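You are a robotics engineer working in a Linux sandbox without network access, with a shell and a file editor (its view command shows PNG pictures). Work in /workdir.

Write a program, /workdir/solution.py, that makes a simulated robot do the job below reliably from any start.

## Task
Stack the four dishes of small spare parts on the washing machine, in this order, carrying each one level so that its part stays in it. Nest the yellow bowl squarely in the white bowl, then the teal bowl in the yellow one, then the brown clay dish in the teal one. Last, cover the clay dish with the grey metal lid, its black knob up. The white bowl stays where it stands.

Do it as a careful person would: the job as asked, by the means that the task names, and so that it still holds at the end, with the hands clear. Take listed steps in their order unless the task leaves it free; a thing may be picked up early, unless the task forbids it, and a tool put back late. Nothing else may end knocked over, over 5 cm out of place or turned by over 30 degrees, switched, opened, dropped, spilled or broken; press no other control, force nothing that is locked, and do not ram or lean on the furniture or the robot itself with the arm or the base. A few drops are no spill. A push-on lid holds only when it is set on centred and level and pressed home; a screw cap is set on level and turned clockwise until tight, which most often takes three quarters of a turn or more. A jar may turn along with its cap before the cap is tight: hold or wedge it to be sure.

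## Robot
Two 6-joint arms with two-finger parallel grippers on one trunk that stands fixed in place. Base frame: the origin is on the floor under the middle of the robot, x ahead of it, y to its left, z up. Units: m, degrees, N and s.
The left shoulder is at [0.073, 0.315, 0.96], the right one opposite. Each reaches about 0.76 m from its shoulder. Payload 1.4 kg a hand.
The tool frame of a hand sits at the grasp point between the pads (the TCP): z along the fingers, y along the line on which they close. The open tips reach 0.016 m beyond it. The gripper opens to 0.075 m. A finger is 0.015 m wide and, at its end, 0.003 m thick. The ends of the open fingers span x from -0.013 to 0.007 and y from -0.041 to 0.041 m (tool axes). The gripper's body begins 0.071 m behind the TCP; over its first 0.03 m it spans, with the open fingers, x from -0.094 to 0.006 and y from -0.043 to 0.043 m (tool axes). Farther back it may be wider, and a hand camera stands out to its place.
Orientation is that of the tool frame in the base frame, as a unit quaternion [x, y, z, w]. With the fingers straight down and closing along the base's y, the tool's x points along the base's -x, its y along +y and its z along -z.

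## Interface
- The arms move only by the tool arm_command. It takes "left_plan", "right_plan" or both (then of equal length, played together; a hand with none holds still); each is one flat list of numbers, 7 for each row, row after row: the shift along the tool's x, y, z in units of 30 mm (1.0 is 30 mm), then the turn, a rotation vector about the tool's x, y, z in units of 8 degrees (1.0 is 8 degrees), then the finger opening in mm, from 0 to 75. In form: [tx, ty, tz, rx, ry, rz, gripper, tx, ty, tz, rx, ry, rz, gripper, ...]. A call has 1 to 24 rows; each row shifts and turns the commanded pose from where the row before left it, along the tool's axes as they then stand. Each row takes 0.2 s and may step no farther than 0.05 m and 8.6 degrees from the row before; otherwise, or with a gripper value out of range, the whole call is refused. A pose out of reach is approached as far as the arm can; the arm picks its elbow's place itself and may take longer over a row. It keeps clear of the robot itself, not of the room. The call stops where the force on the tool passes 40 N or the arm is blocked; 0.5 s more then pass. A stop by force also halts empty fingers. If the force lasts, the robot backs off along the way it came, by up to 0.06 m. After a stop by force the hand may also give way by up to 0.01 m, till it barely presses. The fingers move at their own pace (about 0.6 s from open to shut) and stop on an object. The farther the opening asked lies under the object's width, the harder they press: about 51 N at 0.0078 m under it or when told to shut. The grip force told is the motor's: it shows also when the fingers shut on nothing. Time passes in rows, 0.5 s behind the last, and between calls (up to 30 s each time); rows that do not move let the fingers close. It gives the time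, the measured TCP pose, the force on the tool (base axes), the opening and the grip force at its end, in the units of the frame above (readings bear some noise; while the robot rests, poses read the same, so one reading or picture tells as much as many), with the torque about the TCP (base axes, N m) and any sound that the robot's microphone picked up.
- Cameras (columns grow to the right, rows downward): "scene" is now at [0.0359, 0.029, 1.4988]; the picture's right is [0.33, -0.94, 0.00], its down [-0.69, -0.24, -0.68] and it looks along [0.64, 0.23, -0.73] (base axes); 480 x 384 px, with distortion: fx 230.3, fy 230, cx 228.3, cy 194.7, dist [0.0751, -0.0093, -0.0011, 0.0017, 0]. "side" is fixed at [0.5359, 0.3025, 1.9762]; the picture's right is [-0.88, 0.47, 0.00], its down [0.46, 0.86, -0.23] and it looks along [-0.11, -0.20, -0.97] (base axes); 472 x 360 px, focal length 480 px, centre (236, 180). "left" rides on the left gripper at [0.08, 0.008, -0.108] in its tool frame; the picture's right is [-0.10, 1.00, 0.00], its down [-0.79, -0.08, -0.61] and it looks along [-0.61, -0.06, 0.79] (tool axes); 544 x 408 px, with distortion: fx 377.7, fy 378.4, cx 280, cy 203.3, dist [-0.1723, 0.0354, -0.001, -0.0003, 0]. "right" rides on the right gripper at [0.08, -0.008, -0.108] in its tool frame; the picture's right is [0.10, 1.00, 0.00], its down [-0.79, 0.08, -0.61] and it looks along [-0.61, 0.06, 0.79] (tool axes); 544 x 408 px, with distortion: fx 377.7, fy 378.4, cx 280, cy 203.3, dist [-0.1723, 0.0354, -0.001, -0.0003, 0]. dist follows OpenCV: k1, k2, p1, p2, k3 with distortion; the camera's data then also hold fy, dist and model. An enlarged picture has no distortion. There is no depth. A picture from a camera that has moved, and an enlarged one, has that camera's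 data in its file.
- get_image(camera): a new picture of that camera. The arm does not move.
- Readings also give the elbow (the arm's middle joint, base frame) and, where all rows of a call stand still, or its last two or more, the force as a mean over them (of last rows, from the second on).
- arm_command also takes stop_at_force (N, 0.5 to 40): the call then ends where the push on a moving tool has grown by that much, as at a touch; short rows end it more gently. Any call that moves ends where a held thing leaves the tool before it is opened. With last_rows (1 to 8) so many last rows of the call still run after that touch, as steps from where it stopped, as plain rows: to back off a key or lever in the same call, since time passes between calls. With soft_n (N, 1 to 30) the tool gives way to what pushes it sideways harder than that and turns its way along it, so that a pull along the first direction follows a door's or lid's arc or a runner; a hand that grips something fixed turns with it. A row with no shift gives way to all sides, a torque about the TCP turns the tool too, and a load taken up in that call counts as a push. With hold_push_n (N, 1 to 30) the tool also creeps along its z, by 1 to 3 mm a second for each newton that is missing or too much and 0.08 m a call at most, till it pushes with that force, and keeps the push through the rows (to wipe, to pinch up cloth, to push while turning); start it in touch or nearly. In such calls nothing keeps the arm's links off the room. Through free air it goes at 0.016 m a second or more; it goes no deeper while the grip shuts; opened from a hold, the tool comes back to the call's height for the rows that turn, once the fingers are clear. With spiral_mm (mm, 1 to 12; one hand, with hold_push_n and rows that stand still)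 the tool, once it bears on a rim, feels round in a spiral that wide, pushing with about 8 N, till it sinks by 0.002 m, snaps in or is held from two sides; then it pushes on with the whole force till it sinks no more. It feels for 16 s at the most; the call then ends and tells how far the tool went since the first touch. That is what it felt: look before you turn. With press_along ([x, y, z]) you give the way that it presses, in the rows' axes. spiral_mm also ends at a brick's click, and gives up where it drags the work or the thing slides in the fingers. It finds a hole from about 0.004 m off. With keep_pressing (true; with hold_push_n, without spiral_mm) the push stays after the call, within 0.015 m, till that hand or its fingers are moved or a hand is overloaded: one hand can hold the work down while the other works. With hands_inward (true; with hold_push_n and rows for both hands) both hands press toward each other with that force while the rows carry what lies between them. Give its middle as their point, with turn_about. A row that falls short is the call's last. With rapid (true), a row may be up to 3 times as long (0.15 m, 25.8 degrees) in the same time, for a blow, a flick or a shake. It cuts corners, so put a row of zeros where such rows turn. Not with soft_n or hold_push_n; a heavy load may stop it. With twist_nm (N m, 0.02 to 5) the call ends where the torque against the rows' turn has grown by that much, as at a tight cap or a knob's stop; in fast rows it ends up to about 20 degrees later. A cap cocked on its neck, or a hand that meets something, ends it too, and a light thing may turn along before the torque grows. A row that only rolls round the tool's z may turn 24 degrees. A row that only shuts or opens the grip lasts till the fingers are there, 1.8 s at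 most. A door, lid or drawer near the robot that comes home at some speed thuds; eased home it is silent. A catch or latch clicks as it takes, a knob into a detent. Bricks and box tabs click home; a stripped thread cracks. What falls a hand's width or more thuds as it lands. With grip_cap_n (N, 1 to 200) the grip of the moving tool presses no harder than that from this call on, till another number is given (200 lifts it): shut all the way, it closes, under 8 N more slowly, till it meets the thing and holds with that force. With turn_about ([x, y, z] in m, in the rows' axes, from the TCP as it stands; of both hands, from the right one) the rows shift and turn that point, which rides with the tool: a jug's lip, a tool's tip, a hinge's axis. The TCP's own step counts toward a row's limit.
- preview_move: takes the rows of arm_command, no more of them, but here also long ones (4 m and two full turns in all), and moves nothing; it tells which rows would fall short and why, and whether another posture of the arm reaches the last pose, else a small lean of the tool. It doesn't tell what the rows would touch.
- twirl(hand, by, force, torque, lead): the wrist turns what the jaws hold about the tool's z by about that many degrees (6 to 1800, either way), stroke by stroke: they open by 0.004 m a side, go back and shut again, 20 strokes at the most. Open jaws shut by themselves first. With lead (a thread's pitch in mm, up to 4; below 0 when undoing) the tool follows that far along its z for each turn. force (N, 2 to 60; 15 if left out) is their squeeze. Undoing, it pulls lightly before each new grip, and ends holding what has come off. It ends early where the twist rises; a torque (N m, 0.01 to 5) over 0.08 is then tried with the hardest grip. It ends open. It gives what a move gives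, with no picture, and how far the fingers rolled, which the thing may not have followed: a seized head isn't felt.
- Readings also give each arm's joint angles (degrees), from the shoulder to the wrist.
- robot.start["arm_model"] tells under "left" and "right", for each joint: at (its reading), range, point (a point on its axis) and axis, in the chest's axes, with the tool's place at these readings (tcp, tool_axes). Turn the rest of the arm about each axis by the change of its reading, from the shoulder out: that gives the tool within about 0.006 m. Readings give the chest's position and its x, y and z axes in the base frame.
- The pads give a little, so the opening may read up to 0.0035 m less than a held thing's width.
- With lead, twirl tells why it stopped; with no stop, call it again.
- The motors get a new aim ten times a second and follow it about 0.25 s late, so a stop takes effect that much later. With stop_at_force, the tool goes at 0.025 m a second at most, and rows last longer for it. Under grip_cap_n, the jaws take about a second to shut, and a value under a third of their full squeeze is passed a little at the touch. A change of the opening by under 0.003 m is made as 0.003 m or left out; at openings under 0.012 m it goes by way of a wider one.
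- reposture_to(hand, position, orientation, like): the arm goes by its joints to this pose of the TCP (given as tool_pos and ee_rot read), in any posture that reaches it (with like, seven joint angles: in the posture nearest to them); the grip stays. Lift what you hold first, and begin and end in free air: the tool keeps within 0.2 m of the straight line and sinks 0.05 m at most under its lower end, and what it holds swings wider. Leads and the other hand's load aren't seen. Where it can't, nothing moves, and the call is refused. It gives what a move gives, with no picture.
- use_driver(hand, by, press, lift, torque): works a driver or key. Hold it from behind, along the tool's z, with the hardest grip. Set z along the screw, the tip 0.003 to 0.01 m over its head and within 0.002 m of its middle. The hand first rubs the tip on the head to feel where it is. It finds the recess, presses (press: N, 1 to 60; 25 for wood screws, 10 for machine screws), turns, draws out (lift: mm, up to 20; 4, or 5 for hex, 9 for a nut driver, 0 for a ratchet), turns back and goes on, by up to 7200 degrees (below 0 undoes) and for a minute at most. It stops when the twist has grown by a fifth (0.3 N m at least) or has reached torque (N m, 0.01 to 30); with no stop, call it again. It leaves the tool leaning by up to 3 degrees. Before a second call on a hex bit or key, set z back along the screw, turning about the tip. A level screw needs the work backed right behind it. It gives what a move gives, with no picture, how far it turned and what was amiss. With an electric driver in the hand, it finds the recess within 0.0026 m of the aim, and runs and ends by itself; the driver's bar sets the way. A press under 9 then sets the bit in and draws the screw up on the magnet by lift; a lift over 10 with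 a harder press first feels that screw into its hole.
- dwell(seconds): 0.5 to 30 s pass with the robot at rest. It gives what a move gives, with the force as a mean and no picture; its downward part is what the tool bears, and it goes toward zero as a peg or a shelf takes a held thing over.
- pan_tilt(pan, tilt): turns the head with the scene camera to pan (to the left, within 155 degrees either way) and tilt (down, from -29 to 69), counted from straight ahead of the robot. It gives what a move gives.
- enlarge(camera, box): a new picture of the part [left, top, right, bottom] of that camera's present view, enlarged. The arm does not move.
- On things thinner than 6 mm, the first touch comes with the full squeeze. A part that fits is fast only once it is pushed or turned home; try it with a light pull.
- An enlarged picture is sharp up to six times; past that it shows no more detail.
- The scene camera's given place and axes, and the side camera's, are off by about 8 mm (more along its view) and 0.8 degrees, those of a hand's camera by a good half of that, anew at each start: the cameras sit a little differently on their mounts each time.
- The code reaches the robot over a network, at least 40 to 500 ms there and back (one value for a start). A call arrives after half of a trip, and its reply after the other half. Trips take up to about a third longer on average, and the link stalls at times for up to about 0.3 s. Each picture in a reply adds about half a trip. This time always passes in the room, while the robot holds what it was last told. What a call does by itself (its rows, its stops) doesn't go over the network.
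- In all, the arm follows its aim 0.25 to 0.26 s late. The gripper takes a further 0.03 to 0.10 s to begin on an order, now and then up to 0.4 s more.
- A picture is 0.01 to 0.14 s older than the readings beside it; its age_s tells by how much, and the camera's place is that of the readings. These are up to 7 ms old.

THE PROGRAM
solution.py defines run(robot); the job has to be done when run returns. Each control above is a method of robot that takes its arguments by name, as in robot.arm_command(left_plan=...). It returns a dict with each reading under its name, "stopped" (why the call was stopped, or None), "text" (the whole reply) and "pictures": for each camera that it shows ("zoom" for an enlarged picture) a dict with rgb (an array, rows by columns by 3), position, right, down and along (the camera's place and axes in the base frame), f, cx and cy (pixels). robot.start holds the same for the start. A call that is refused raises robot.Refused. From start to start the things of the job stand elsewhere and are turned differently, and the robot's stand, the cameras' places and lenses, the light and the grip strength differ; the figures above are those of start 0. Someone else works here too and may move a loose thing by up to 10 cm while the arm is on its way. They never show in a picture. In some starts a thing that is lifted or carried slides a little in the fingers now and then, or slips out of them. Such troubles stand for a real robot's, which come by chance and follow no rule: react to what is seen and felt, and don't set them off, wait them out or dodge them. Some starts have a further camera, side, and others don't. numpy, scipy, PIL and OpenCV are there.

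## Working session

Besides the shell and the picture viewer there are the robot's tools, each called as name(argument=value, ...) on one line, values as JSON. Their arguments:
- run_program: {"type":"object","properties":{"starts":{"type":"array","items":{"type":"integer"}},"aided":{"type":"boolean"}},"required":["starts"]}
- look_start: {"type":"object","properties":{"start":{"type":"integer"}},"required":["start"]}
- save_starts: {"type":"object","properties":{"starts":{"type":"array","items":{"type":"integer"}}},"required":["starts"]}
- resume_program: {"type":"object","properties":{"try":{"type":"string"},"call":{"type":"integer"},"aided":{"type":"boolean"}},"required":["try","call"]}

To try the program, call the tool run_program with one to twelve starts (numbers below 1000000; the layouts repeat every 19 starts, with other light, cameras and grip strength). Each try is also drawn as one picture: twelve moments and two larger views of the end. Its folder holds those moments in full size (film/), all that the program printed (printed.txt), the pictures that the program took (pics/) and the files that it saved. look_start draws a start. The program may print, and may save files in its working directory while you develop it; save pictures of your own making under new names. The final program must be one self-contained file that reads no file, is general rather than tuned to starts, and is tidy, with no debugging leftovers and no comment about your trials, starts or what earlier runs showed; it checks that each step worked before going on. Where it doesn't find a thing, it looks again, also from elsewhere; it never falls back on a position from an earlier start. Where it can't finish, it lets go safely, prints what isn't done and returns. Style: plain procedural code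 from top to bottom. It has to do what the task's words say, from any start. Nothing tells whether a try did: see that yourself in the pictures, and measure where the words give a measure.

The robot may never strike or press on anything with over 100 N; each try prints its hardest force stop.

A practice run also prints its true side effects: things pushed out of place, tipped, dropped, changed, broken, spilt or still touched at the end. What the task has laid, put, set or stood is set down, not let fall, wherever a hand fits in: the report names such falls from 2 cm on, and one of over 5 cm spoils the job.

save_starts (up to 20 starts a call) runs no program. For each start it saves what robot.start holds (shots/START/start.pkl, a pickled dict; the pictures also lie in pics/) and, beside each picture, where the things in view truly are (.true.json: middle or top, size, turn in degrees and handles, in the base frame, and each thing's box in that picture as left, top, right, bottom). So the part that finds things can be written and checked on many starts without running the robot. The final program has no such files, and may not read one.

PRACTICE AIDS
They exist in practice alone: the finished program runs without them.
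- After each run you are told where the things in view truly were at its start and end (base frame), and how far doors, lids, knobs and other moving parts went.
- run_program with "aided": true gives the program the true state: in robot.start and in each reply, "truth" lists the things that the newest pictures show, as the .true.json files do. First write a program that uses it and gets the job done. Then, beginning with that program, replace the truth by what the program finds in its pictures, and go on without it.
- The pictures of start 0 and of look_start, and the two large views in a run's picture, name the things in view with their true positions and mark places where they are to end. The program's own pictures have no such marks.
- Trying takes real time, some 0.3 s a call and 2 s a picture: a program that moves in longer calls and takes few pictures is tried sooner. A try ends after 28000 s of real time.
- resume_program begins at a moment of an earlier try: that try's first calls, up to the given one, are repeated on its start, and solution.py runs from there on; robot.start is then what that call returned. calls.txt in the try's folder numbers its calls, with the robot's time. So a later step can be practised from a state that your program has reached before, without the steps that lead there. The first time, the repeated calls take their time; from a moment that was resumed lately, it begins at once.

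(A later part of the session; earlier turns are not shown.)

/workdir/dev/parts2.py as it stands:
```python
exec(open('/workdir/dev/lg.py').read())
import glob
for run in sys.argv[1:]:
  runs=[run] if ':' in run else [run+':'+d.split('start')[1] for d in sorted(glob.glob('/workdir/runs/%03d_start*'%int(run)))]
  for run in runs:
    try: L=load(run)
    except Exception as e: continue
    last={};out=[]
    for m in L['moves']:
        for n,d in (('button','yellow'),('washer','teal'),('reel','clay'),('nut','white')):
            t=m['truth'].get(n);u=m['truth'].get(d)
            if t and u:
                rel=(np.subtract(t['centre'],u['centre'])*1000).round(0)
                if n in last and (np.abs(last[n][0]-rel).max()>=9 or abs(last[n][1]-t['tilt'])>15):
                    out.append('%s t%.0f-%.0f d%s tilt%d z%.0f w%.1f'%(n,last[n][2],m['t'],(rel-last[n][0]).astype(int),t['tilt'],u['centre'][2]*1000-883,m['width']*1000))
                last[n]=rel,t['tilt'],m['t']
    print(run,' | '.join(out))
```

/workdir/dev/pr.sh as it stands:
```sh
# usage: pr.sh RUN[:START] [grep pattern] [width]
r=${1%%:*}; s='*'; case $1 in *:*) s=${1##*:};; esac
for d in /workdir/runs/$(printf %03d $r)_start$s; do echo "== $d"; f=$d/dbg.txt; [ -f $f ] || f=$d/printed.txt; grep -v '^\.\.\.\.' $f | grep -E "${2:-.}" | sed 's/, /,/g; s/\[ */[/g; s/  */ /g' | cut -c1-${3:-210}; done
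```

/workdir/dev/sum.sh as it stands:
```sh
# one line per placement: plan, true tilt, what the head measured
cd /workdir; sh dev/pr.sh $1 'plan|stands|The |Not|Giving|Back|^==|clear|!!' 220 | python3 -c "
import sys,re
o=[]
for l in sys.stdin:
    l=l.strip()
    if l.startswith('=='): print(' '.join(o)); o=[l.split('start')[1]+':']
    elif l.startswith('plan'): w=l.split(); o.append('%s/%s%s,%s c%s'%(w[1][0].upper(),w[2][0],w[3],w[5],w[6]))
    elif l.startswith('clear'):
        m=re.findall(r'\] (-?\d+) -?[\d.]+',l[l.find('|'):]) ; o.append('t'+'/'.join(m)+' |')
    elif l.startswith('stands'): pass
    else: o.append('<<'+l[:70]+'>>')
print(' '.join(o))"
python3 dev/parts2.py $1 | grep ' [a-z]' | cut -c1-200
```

```bash
cd /workdir && sh dev/sum.sh 24; sh dev/pr.sh 24:49 | tail -40; wc -l dev/main.py
```

```text
38: Y/l120,40 c0.3 t-1/5 | T/r-120,50 c0.8 t3/3 | C/l130,40 c0.4 t0/1 | L/l90,40 c0.2 <<The lid: it is no longer where it was seen.>> L/l120,40 c0.7 <<!! t 313.1 stopped stopped in row 2 (left hand): the held thing left t>> <<The lid: the left arm didn't get there: stopped in row 2 (left hand): >>
39: Y/l120,40 c0.3 t-1/3 | T/r-120,45 c0.8 t3/0 | C/l120,40 c0.3 <<!! t 199.5 stopped stopped in row 7 (left hand): the held thing left t>> <<The clay dish: the left arm didn't get there: stopped in row 7 (left h>> C/l140,40 c0.5 t2/5 | L/l90,50 c0.7 t6/6 |
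40: Y/l120,40 c0.3 t-1/0 | T/r-130,55 c2.4 t0/0 | C/l130,45 c5.0 t0/1 | L/l90,50 c0.7 t1/1 |
41: Y/l120,40 c0.3 t-1/2 | T/r-120,50 c0.8 t1/2 | C/l130,40 c0.4 t1/2 | L/l90,50 c0.7 t2/2 |
42: Y/l120,40 c0.3 t-1/2 | T/r-120,50 c0.8 t2/0 | C/l130,40 c0.8 t0/1 | L/l90,50 c0.7 t1/1 |
43: Y/l120,40 c0.3 t-1/2 | T/r-130,45 c0.4 t2/2 | C/l120,40 c0.4 t2/3 | L/l90,45 c0.4 <<The lid: it is no longer where it was seen.>> L/l105,45 c0.9 t4/4 |
44: Y/l120,40 c0.3 t-1/0 | T/r-120,45 c0.4 t0/1 | C/l120,40 c0.4 t1/1 | L/l90,45 c0.3 t2/2 |
45: Y/l120,40 c0.3 t-1/0 | T/r-130,55 c1.6 t0/1 | C/l130,40 c0.5 t1/4 | L/l90,45 c0.3 <<The lid: it is no longer where it was seen.>> L/l90,45 c0.8 t5/5 |
46: Y/l120,40 c0.3 t-1/4 | T/r-130,50 c0.8 t5/2 | C/l130,40 c0.8 t1/2 | L/l90,50 c0.7 <<The lid: it is no longer where it was seen.>> L/l105,55 c1.9 t2/2 | <<!! jump lid t 341.9 343.8 [0.449 -0.167 0.873] [0.534 -0.156 0.873] to>>
47: Y/l120,40 c0.3 t-1/0 | T/r-120,60 c4.3 t1/1 | C/l120,50 c2.5 t1/6 | L/l90,50 c1.3 t7/7 |
48: Y/l120,45 c0.4 t-1/0 | T/r-130,40 c0.3 t0/1 | C/l130,50 c1.0 t0/1 | L/r-90,50 c0.7 t1/1 |
49: Y/l120,45 c0.4 t-1/0 | T/r140,60 c6.2 t0/2 | C/l130,55 c2.9 <<The clay dish: it is no longer where it was seen.>>
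24:38 washer t96-100 d[17 14  2] tilt4 z2 w7.1
24:39 washer t112-115 d[10 36  5] tilt30 z61 w4.8 | washer t120-124 d[-9  1  0] tilt31 z117 w4.8 | reel t197-200 d[-4 18 -2] tilt90 z-5 w0.0 | reel t240-241 d[16  6  0] tilt88 z-4 w4.4 | reel t276-278
24:40 washer t114-119 d[13  2  0] tilt1 z1 w2.7
24:42 reel t179-183 d[11  0  0] tilt1 z-4 w5.1
24:43 washer t101-106 d[9 1 0] tilt2 z1 w2.7
24:46 washer t146-151 d[10  1  0] tilt3 z2 w2.6
24:47 button t37-42 d[10  1  0] tilt3 z2 w2.6
24:49 washer t115-117 d[ 19 -14  -1] tilt1 z2 w2.0
 fit 55 scene clay d [-0. -0. 0.] tilt [-0.3 0.2] m 0.59 c 1 dbt 1.6 err [-2. -11. 12.]
 fit 56 scene lid d [0. 0. 0.] tilt [-0.3 0.3] m 0.88 c 1 dbt 1.3 err [-8. -8. 15.]
snap begin clay call 141
plan clay left 130 120 55 2.9
 fit 57 left clay d [14.1 11.8 5.4] tilt [-3.9 1.7] m 0.58 c 1 dbt 0.6 err [14. -0. 18.]
 fit 58 left clay d [-6.2 4.2 2.5] tilt [-1.3 1.7] m 0.72 c 1 dbt 1.0 err [6. 4. 20.]
 fit 59 left clay d [-1.1 1.5 5.7] tilt [-1.3 1.7] m 0.19 c 1 dbt 0.6 err [5. 5. 26.]
The clay dish: it is no longer where it was seen.
 SETBACK t 185.4 w 0.0448 0.0 F [-8.4,1.3,-0.7] lag [0. 0. 3.] | teal [0.613,0.065,0.93] 2 101.0 | clay [0.73,0.24,0.878] 0 90.0 | part [0. 0.] 0
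Traceback (most recent call last):
 File "solution.py",line 1001,in run
 plain_run(Counting(robot))
 ~~~~~~~~~^^^^^^^^^^^^^^^^^
 File "solution.py",line 912,in run
 stack_up()
 ~~~~~~~~^^
 File "solution.py",line 880,in stack_up
 state.where[name] = find(name,seat_on(name,below))
 ~~~~^^^^^^^^^^^^^^^^^^^^^^^^^^^^
 File "solution.py",line 444,in find
 seen = head_look(name,guess,0.008,4)
 File "solution.py",line 428,in head_look
 seen,match = best_fit(pic,name,guess,shift,tip)
 ~~~~~~~~^^^^^^^^^^^^^^^^^^^^^^^^^^^^^^
 File "solution.py",line 336,in best_fit
 near,far = fit(pic,name,guess,shift,tip),fit(pic,name,guess,min(3 * shift,0.025),2 * tip)
 ~~~^^^^^^^^^^^^^^^^^^^^^^^^^^^^^^
 File "solution.py",line 321,in fit
 score,exact = edge_table(pic,uv,normals,tints,reach,0.006 * scale)
 ~~~~~~~~~~^^^^^^^^^^^^^^^^^^^^^^^^^^^^^^^^^^^^^^^^^^^^^^^
 File "solution.py",line 262,in edge_table
 rgb = sum(colours_at(pic,at + side * along) for side in (-1.5,0,1.5)) / 3
 ~~~^^^^^^^^^^^^^^^^^^^^^^^^^^^^^^^^^^^^^^^^^^^^^^^^^^^^^^^^^^^^^^^
 File "solution.py",line 262,in <genexpr>
 rgb = sum(colours_at(pic,at + side * along) for side in (-1.5,0,1.5)) / 3
 ~~~~~~~~~~^^^^^^^^^^^^^^^^^^^^^^^^
 File "solution.py",line 189,in colours_at
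 return cv2.remap(pic["soft"],uv[...,0],uv[...,1],cv2.INTER_LINEAR,borderMode=cv2.BORDER_REPLICATE)
 ~~~~~~~~~^^^^^^^^^^^^^^^^^^^^^^^^^^^^^^^^^^^^^^^^^^^^^^^^^^^^^^^^^^^^^^^^^^^^^^^^^^^^^^^^^^^^^^^^
cv2.error: OpenCV(4.12.0) /io/opencv/modules/imgproc/src/imgwarp.cpp:1703: error: (-215:Assertion failed) !_map1.empty() in function 'remap'
916 dev/main.py
```

```bash
cd /workdir && sed -n 1,420p dev/main.py
```

```text
"""Stack the dishes of spare parts on the washing machine and cover them with the lid.

Poses are 4 x 4 matrices in the base frame. A dish's frame has its origin in the middle of
its foot and z up its axis.
"""
import itertools
import math
from types import SimpleNamespace

import cv2
import numpy as np
from scipy.spatial.transform import Rotation

# ---------------------------------------------------------------------------- the job

ORDER = ["white", "yellow", "teal", "clay", "lid"]
UNDER = dict(zip(ORDER[1:], ORDER))
WORDS = {"white": "white bowl", "yellow": "yellow bowl", "teal": "teal bowl", "clay": "clay dish", "lid": "lid"}
WORKTOP = 0.85


def bowl_parts(radius, tint):
    wall = [(radius * r, 0.066 * z) for r, z in ((0.45, 0), (0.78, 0.2), (0.95, 0.6), (1, 1))]
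    lip = [(radius + 0.0026, 0.0645), (radius + 0.0026, 0.0665), (radius + 0.001, 0.068)]
    return [(wall, tint), (lip, tint)]


# Each thing is made of convex round parts: a profile of (radius, height) and a colour.
PARTS = {
    "white": bowl_parts(0.074, None),
    "yellow": bowl_parts(0.070, "yellow"),
    "teal": bowl_parts(0.070, "teal"),
    "clay": [([(0.033, 0), (0.054, 0.011), (0.066, 0.032), (0.0694, 0.056)], "clay")],
    "lid": [([(0.0826, 0.006), (0.045, 0.019), (0.007, 0.021)], None),
            ([(0.007, 0.021), (0.007, 0.032)], "black"),
            ([(0.007, 0.032), (0.0165, 0.036), (0.0165, 0.044), (0.014, 0.046)], "black")],
}
CIRCLES = {"clay": [(0.0655, 0.056), (0.0694, 0.056)]}
RIM = {"white": (0.0766, 0.066), "yellow": (0.0726, 0.066), "teal": (0.0726, 0.066), "clay": (0.0694, 0.056),
       "lid": (0.0826, 0.006), "fingers": (0, 0)}
SEAT = {"yellow": 0.017, "teal": 0.029, "clay": 0.037, "lid": 0.056}  # foot over the foot of the dish below
BITE = {"yellow": 0.018, "teal": 0.023, "clay": 0.027, "lid": 0}  # finger tips under the rim
SQUEEZE = {"yellow": 15, "teal": 15, "clay": 45, "lid": 30}
CLEAR = {"white": 0.8, "yellow": 0.8, "teal": 0.8, "clay": 0.55, "lid": 0.8}  # share of a free outline that shows
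COVERED = {"white": 0.33, "yellow": 0.2, "teal": 0.2, "clay": 0.13}  # the least that shows under a held dish
WALL_LEAN = 7.5
MOST_LEAN = 7  # degrees by which a carried dish may be tipped
KNOB_HEIGHT = 0.042

# ---------------------------------------------------------------------------- the robot

HANDS = {"left": 1, "right": -1}
UPPER_ARM, FOREARM, FOREARM_CRANK = 0.264, math.hypot(0.245, 0.06), math.atan2(0.06, 0.245)
PLAY = np.array([0.2, 0.62, 0.42, 0.28, 0.32, 0.18])  # degrees by which friction holds each joint back
# The edges of one open finger that the hand's camera sees, in the tool frame.
FINGER = np.array([(-0.031, 0.0375, -0.016), (-0.007, 0.0375, 0.0155), (0.005, 0.0375, 0.016),
                   (0.0057, 0.0398, 0.015), (0.006, 0.0446, -0.012), (0.006, 0.0526, -0.031)])
# Balls (x, y, z, radius) round the camera, its stalk, the gripper's body and the fingers.
BODY = np.array([(0.08, 0.004, -0.108, 0.016), (0.08, -0.004, -0.108, 0.016), (0.045, 0, -0.125, 0.008),
                 (-0.005, 0.07, -0.085, 0.012), (-0.005, -0.07, -0.085, 0.012), (-0.044, 0, -0.14, 0.04),
                 (-0.044, 0, -0.24, 0.05)])
FINGERS = np.array([(0, side * y, z, 0.008) for side in (1, -1) for y, z in ((0.03, 0.008), (0.036, -0.02), (0.045, -0.055))])

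state = SimpleNamespace()


class Setback(Exception):
    """A step did not work; the text says how."""


# ---------------------------------------------------------------------------- geometry

def turn(axis, degrees):
    c, s = math.cos(math.radians(degrees)), math.sin(math.radians(degrees))
    return np.array({"x": [[1, 0, 0], [0, c, -s], [0, s, c]], "y": [[c, 0, s], [0, 1, 0], [-s, 0, c]],
                     "z": [[c, -s, 0], [s, c, 0], [0, 0, 1]]}[axis], float)


def pose(position, rotation=np.eye(3)):
    M = np.eye(4)
    M[:3, :3], M[:3, 3] = rotation, position
    return M


def apply(M, points):
    return np.asarray(points) @ M[:3, :3].T + M[:3, 3]


def shifted(M, by):
    return pose(M[:3, 3] + by, M[:3, :3])


def backed(M, distance):
    return shifted(M, -distance * M[:3, 2])


def spin(vector):
    return Rotation.from_rotvec(vector).as_matrix()


def gap(A, B):
    """The shift and the rotation vector, in base axes, that lead from A to B."""
    return B[:3, 3] - A[:3, 3], Rotation.from_matrix(B[:3, :3] @ A[:3, :3].T).as_rotvec()


def blend(A, B, share):
    shift, rotation = gap(A, B)
    return pose(A[:3, 3] + share * shift, spin(share * rotation) @ A[:3, :3])


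def rim_middle(name, M):
    return apply(M, (0, 0, RIM[name][1]))


def tipped(M, other=np.eye(4)):
    """Degrees between the axes of two dishes, or between a dish's axis and the vertical."""
    return math.degrees(math.acos(np.clip(M[:3, 2] @ other[:3, 2], -1, 1)))


def upright_to(axis):
    """The smallest rotation that takes the vertical to this axis."""
    side = np.cross([0, 0, 1], axis)
    return spin(side / np.sinc(math.acos(np.clip(axis[2], -0.999, 1)) / math.pi))


def shoulder(hand):
    return np.array([0.06, 0.3 * HANDS[hand], 0.96])


def heading(hand, position):
    x, y = position[:2] - shoulder(hand)[:2]
    return math.degrees(math.atan2(y, x))


def tool_pose(hand, q):
    M = pose(shoulder(hand), turn("z", q[0])) @ pose((0.02, 0, 0), turn("y", q[1]))
    M = M @ pose((0, 0, UPPER_ARM), turn("y", q[2] - 90)) @ pose((0.245, 0, 0.06), turn("y", q[3]))
    return M @ pose((0.074, 0, 0), turn("z", q[4]) @ turn("x", q[5])) @ pose((0.1663, 0, -0.044), turn("y", 90))


def joints(hand, M):
    """Joint angles for a tool pose, and how much reach is to spare (below zero where it can't be had)."""
    wrist = apply(M, (-0.044, 0, -0.1663)) - shoulder(hand)
    swing = math.degrees(math.atan2(wrist[1], wrist[0]))
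    A = turn("z", -swing) @ M[:3, :3]
    yaw, pitch = math.degrees(math.asin(np.clip(A[1, 2], -1, 1))), math.atan2(-A[2, 2], A[0, 2])
    B = (turn("y", math.degrees(pitch)) @ turn("z", yaw)).T @ A
    out, up = math.hypot(wrist[0], wrist[1]) - 0.02 - 0.074 * math.cos(pitch), wrist[2] + 0.074 * math.sin(pitch)
    span = math.hypot(out, up)
    bend = math.acos(np.clip((span ** 2 - UPPER_ARM ** 2 - FOREARM ** 2) / (2 * UPPER_ARM * FOREARM), -1, 1))
    lift = math.atan2(out, up) - math.atan2(FOREARM * math.sin(bend), UPPER_ARM + FOREARM * math.cos(bend))
    elbow = bend + FOREARM_CRANK
    q = np.array([swing, math.degrees(lift), math.degrees(elbow), 90 + math.degrees(pitch - lift - elbow), yaw,
                  math.degrees(math.atan2(B[2, 1], B[1, 1]))])
    to_stop = min(172 - q[2], 87 - abs(q[3]), 87 - abs(q[4]), 116 - abs(q[5]))
    return q, min(UPPER_ARM + FOREARM - span, 0.003 * to_stop)


# ---------------------------------------------------------------------------- fitting outlines to pictures

RING = np.radians(np.arange(0, 360, 3.0))


def circle(radius, height, angles=RING):
    return np.c_[radius * np.cos(angles), radius * np.sin(angles), np.full(len(angles), height)]


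def pixels(pic, points, lens=True):
    d = points - pic["position"]
    depth = np.maximum(d @ pic["along"], 0.01)
    x, y = d @ pic["right"] / depth, d @ pic["down"] / depth
    if lens and "dist" in pic:
        k1, k2, p1, p2, k3 = pic["dist"]
        r2 = np.minimum(x * x + y * y, 2.0)
        g = 1 + r2 * (k1 + r2 * (k2 + r2 * k3))
        x, y = x * g + 2 * p1 * x * y + p2 * (r2 + 2 * x * x), y * g + p1 * (r2 + 2 * y * y) + 2 * p2 * x * y
    return np.stack([pic["f"] * x + pic["cx"], pic.get("fy", pic["f"]) * y + pic["cy"]], -1)


def in_view(pic, uv):
    height, width = pic["rgb"].shape[:2]
    return (uv[..., 0] > 4) & (uv[..., 1] > 4) & (uv[..., 0] < width - 5) & (uv[..., 1] < height - 5)


def colours_at(pic, uv):
    if "soft" not in pic:
        pic["soft"] = cv2.GaussianBlur(pic["rgb"].astype(np.float32), (0, 0), 0.8)
    uv = uv.astype(np.float32)
    return cv2.remap(pic["soft"], uv[..., 0], uv[..., 1], cv2.INTER_LINEAR, borderMode=cv2.BORDER_REPLICATE)


def tinted(tint, rgb):
    """How well colours match a tint, from 0 to 1; for black, a measure of darkness."""
    r, g, b = rgb[..., 0], rgb[..., 1], rgb[..., 2]
    top = rgb.max(-1) + 12
    if tint == "yellow":
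        return np.clip(((g - b) / top - 0.2) / 0.15, 0, 1) * (r > 0.9 * g)
    if tint == "teal":
        return np.clip(((np.minimum(g, 1.2 * b) - r) / top - 0.15) / 0.15, 0, 1)
    if tint == "clay":
        return np.clip(((r - np.maximum(g, b)) / top - 0.12) / 0.15, 0, 1) * ((g - b) / top < 0.25)
    return 2.5 * np.log(150 / np.minimum(top, 150))


def finger_edges():
    edges = []
    for side in (1, -1):
        corners = FINGER * [1, side, 1]
        for a, b, count in zip(corners, corners[1:], (14, 8, 3, 12, 14)):
            points = a + np.outer((np.arange(count) + 0.5) / count, b - a)
            edges.append((points, points + 0.01 * side * (b - a), "black"))
    return edges


def dish_edges(pic, name, M):
    hulls = []
    for profile, tint in PARTS[name]:
        cloud = np.concatenate([circle(r, z) for r, z in profile])
        uv = pixels(pic, apply(M, cloud), lens=False).astype(np.float32)
        ring = cv2.convexHull(uv, returnPoints=False)[:, 0]
        ring = np.r_[ring, ring[0]]
        hulls.append((cloud[ring], uv[ring], np.r_[0, np.cumsum(np.linalg.norm(np.diff(uv[ring], axis=0), axis=1))], tint))
    step = max(hull[2][-1] for hull in hulls) / 200
    edges = [(circle(r, z), circle(r, z, RING + 0.01), None) for r, z in CIRCLES.get(name, ())]
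    for cloud, _, way, tint in hulls:
        at = np.arange(0, way[-1], step / 2 if tint == "black" else step)
        points, ahead = (np.stack([np.interp(s, way, c, period=way[-1]) for c in cloud.T], 1) for s in (at, at + 0.5))
        flat = pixels(pic, apply(M, points), lens=False).tolist()
        free = np.ones(len(at), bool)
        for other, border, _, other_tint in hulls:
            if other is not cloud and other_tint in (tint, "black"):
                free &= [cv2.pointPolygonTest(border, uv, True) < -0.3 for uv in flat]
        edges.append((points[free], ahead[free], tint))
    return edges


def nested(name, points):
    """Which points of a dish are hidden down in the dish that it goes into."""
    if UNDER.get(name) not in state.where:
        return np.zeros(len(points), bool)
    radius, height = RIM[UNDER[name]]
    x, y, z = apply(np.linalg.inv(state.where[UNDER[name]]), points).T
    return (np.hypot(x, y) < radius) & (z < height + 0.002)


def outline(pic, name, M):
    """Points of a thing's outline in its own frame, their outward normals in the picture and their tints."""
    edges = finger_edges() if name == "fingers" else dish_edges(pic, name, M)
    points, ahead = (np.concatenate([edge[k] for edge in edges]) for k in (0, 1))
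    along = pixels(pic, apply(M, ahead)) - pixels(pic, apply(M, points))
    normals = np.c_[along[:, 1], -along[:, 0]] / np.maximum(np.linalg.norm(along, axis=1), 1e-9)[:, None]
    shown = ~nested(name, apply(M, points))
    return points[shown], normals[shown], np.array([edge[2] for edge in edges for _ in edge[0]], object)[shown]


def edge_table(pic, uv, normals, tints, reach, depth):
    """The edges within reach of each outline point, by half pixels: their scores and their exact offsets."""
    deep = int(np.clip(2 * depth, 6, 30))
    offsets = np.arange(-2 * reach - deep, 2 * reach + 7) / 2
    at = uv[:, None] + offsets[None, :, None] * normals[:, None]
    along = np.c_[-normals[:, 1], normals[:, 0]][:, None]
    rgb = sum(colours_at(pic, at + side * along) for side in (-1.5, 0, 1.5)) / 3
    k = np.arange(deep, len(offsets) - 6)
    slope = np.linalg.norm(rgb[:, k + 1] - rgb[:, k - 1], axis=2)
    score = slope / (slope + 6) * in_view(pic, at[:, k])
    for tint in set(tints) - {None}:
        has = tinted(tint, rgb[tints == tint])
        within = has[:, k - 6] if tint == "black" else np.maximum(has[:, k - 6], has[:, k - deep])
        score[tints == tint] *= 0.15 + 0.85 * np.clip(within - has[:, k + 6], 0, 1)
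    before, after = np.roll(slope, 1, 1), np.roll(slope, -1, 1)
    peak = (slope >= before) & (slope > after) & (slope > 2)
    peak[:, [0, -1]] = False
    return score * peak, offsets[k] + peak * 0.25 * (before - after) / np.minimum(before - 2 * slope + after, -1e-3)


def best_step(J, score, exact, reach, z, rng):
    """The change of pose that lays most outline points on edges. J gives their motion; z is the change so far."""
    slack = max(0.6, reach / 12)
    last, wide = score.shape[1] - 1, int(5 * slack)
    padded = np.pad(score, ((0, 0), (wide, wide)))
    near = np.max([padded[:, d:d + last + 1] * math.exp(-0.125 * ((d - wide) / slack) ** 2) for d in range(2 * wide + 1)], 0)

    def merit(steps):
        k = np.clip(np.rint(2 * (steps @ J.T + reach)).astype(int), 0, last)
        return (near[np.arange(len(J)), k] * (k > 0) * (k < last)).sum(1) - ((z + steps) ** 2).sum(1)

    row, column = np.nonzero(score)
    rows, offsets, scores = J[row], exact[row, column], score[row, column]
    odds = scores ** 3 / np.sqrt(np.bincount(row, scores ** 3)[row])
    picks = rng.choice(len(row), (3000 if reach > 3 else 1, 5), p=odds / odds.sum())
    A, b = rows[picks] / slack, offsets[picks] / slack
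    tries = np.linalg.solve(A.transpose(0, 2, 1) @ A + np.eye(5), (np.einsum("nij,ni->nj", A, b) - z)[..., None])[..., 0]
    tries[0] = 0
    best = tries[np.argsort(-merit(tries))[:12]]
    for step in best:
        for _ in range(6):
            weight = scores * np.exp(-0.5 * ((offsets - rows @ step) / (1.3 * slack)) ** 2) / (4 * slack ** 2)
            step[:] = np.linalg.solve((rows.T * weight) @ rows + np.eye(5), rows.T @ (weight * offsets) - z)
    return best[merit(best).argmax()]


def fit(pic, name, guess, shift, tip, axes=np.eye(3)):
    """Fit a thing's outline, about `shift` metres (along the given axes) and `tip` degrees from a guess.

    Gives the pose, the share of the outline in view that lies on edges, and the doubt of the position in metres.
    """
    rng = np.random.default_rng(0)
    spread = np.r_[np.ones(3) * shift, np.radians([tip, tip])]
    pivot = rim_middle(name, guess)

    def moved(z):
        R = spin(np.r_[z[3:] * spread[3:], 0])
        return pose(pivot + axes @ (z[:3] * spread[:3]) + R @ (guess[:3, 3] - pivot), R @ guess[:3, :3])

    scale = pic["f"] / max((pivot - pic["position"]) @ pic["along"], 0.08)
    widest, z = int(np.clip(2.5 * np.max(shift) * scale, 8, 90)), np.zeros(5)
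    for reach in (widest, max(widest // 2, 8), max(widest // 4, 8), 7, 3):
        points, normals, tints = outline(pic, name, moved(z))
        uv = pixels(pic, apply(moved(z), points))
        J = np.stack([((pixels(pic, apply(moved(z + 0.01 * e), points)) - uv) * normals).sum(1) / 0.01 for e in np.eye(5)], 1)
        score, exact = edge_table(pic, uv, normals, tints, reach, 0.006 * scale)
        pic["dbg"] = uv, 0 * uv[:, 0]  #DBG
        if np.count_nonzero(score) < 20:
            return guess, 0.0, np.inf
        step = best_step(J, score, exact, reach, z, rng)
        z = z + step
    hit = (score * (abs(exact - (J @ step)[:, None]) < 1.2)).max(1)
    doubt = np.sqrt(np.diag(np.linalg.inv((J.T * hit) @ J / 4 + np.eye(5)))) * spread
    pic["dbg"] = uv, hit  #DBG
    dbg_fit(pic, name, guess, shift, tip, moved(z), hit.sum() / max(in_view(pic, uv).sum(), 60), np.linalg.norm(doubt[:3]))  #DBG
    return moved(z), hit.sum() / max(in_view(pic, uv).sum(), 60), np.linalg.norm(doubt[:3])


def best_fit(pic, name, guess, shift, tip):
    """Fit near the guess, or farther from it where that matches clearly better."""
    near, far = fit(pic, name, guess, shift, tip), fit(pic, name, guess, min(3 * shift, 0.025), 2 * tip)
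    return (far if far[1] > near[1] + 0.08 else near)[:2]


def looks_right(pic, name, M):
    """Whether a dish shows its colour inside its rim, or the lid its black knob."""
    radius, height = (0.014, 0.04) if name == "lid" else (RIM[name][0], RIM[name][1] - 0.008)
    uv = pixels(pic, apply(M, np.concatenate([circle(share * radius, height, RING[::4]) for share in (0.4, 0.6, 0.8)])))
    rgb = colours_at(pic, uv[None])[0][in_view(pic, uv)]
    shows = tinted("black", rgb) > 1 if name == "lid" else pale(rgb) if name == "white" else tinted(name, rgb) > 0.3
    pic["shows"] = np.mean(shows) if len(rgb) else 0  #DBG
    return len(rgb) > 10 and np.mean(shows) > (0.4 if name in ("white", "lid") else 0.15)


def pale(rgb):
    return (rgb.max(-1) > 60) & (rgb.min(-1) > 0.6 * rgb.max(-1))


def likely_places(pic, name, foot):
    """Where a thing with its foot at this height shows its rim and colour, the best place first."""
    radius, height = RIM[name]
    cell = 0.0025
    x, y = np.meshgrid(np.arange(0.2, 1.05, cell), np.arange(-0.6, 0.7, cell), indexing="ij")

    def plan_view(z):
        uv = pixels(pic, np.stack([x, y, np.full(x.shape, foot + z)], -1))
        return colours_at(pic, uv), in_view(pic, uv)

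    def mean_under(image, kernel):
        return cv2.filter2D(image.astype(np.float32), -1, (kernel / kernel.sum()).astype(np.float32))

    top, seen = plan_view(height)
    gx, gy = (cv2.Sobel(top, cv2.CV_32F, *order) / 8 for order in ((0, 1), (1, 0)))
    norm = seen / ((gx * gx + gy * gy).sum(2) + 30)
    u, v = np.meshgrid(*[np.arange(-40, 41) * cell] * 2, indexing="ij")
    r, angle = np.hypot(u, v), np.arctan2(v, u)
    ring = np.exp(-0.5 * ((r - radius + 0.001) / 0.002) ** 2).astype(np.float32)
    score = sum(cv2.filter2D((part.sum(2) * norm).astype(np.float32), -1, (ring * wave / ring.sum()).astype(np.float32))
                for part, wave in ((gx * gx - gy * gy, np.cos(2 * angle)), (2 * gx * gy, np.sin(2 * angle))))
    if name == "lid":
        knob = tinted("black", plan_view(KNOB_HEIGHT)[0]) > 1
        score *= mean_under(pale(top), r < radius) * mean_under(knob, r < 0.013)
    else:
        score *= mean_under(pale(top) if name == "white" else tinted(name, top), r < radius - 0.005)
    places = []
    for _ in range(4):
        i, j = np.unravel_index(score.argmax(), score.shape)
        if score[i, j] > 0.03:
            places.append(pose((x[i, j], y[i, j], foot)))
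        score[np.hypot(x - x[i, j], y - y[i, j]) < 0.04] = 0
    return places


# ---------------------------------------------------------------------------- looking

def head_picture(middle=None, half=0.105):
    """An enlarged picture from the head: of the room round a point, or of the whole worktop."""
    head = state.head
    height, width = head["rgb"].shape[:2]
    if middle is None:
        uv = pixels(head, np.array([(x, y, WORKTOP) for x in (0.33, 0.9) for y in (-0.42, 0.52)]))
        low, high = uv.min(0), uv.max(0)
    else:
        size = half * head["f"] / ((middle - head["position"]) @ head["along"]) * np.array([1.25, 1])
        low, high = pixels(head, middle) - size, pixels(head, middle) + size
    low = np.clip(low, 0, (width - 30, height - 30))
    high = np.clip(high, low + 24, (width, height))
    reply = state.robot.enlarge(camera="scene", box=[int(v) for v in (*low, *high)])
    dbg_pic(reply, "scene")  #DBG
    return reply["pictures"]["zoom"]


def hand_picture(hand):
    reply = state.robot.get_image(camera=hand)
    dbg_pic(reply, hand)  #DBG
    pic = dict(reply["pictures"][hand])
    pic["position"] = pic["position"] - reading(hand)[:3, :3] @ state.mount.get(hand, np.zeros(3))
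    return pic


def calibrate(hand):
    """Find where the hand's camera truly sits, from the place of the open fingers in its picture."""
    if hand not in state.mount:
        tool = reading(hand)
        seen, match, _ = fit(hand_picture(hand), "fingers", tool, 0.005, 0.01)
```

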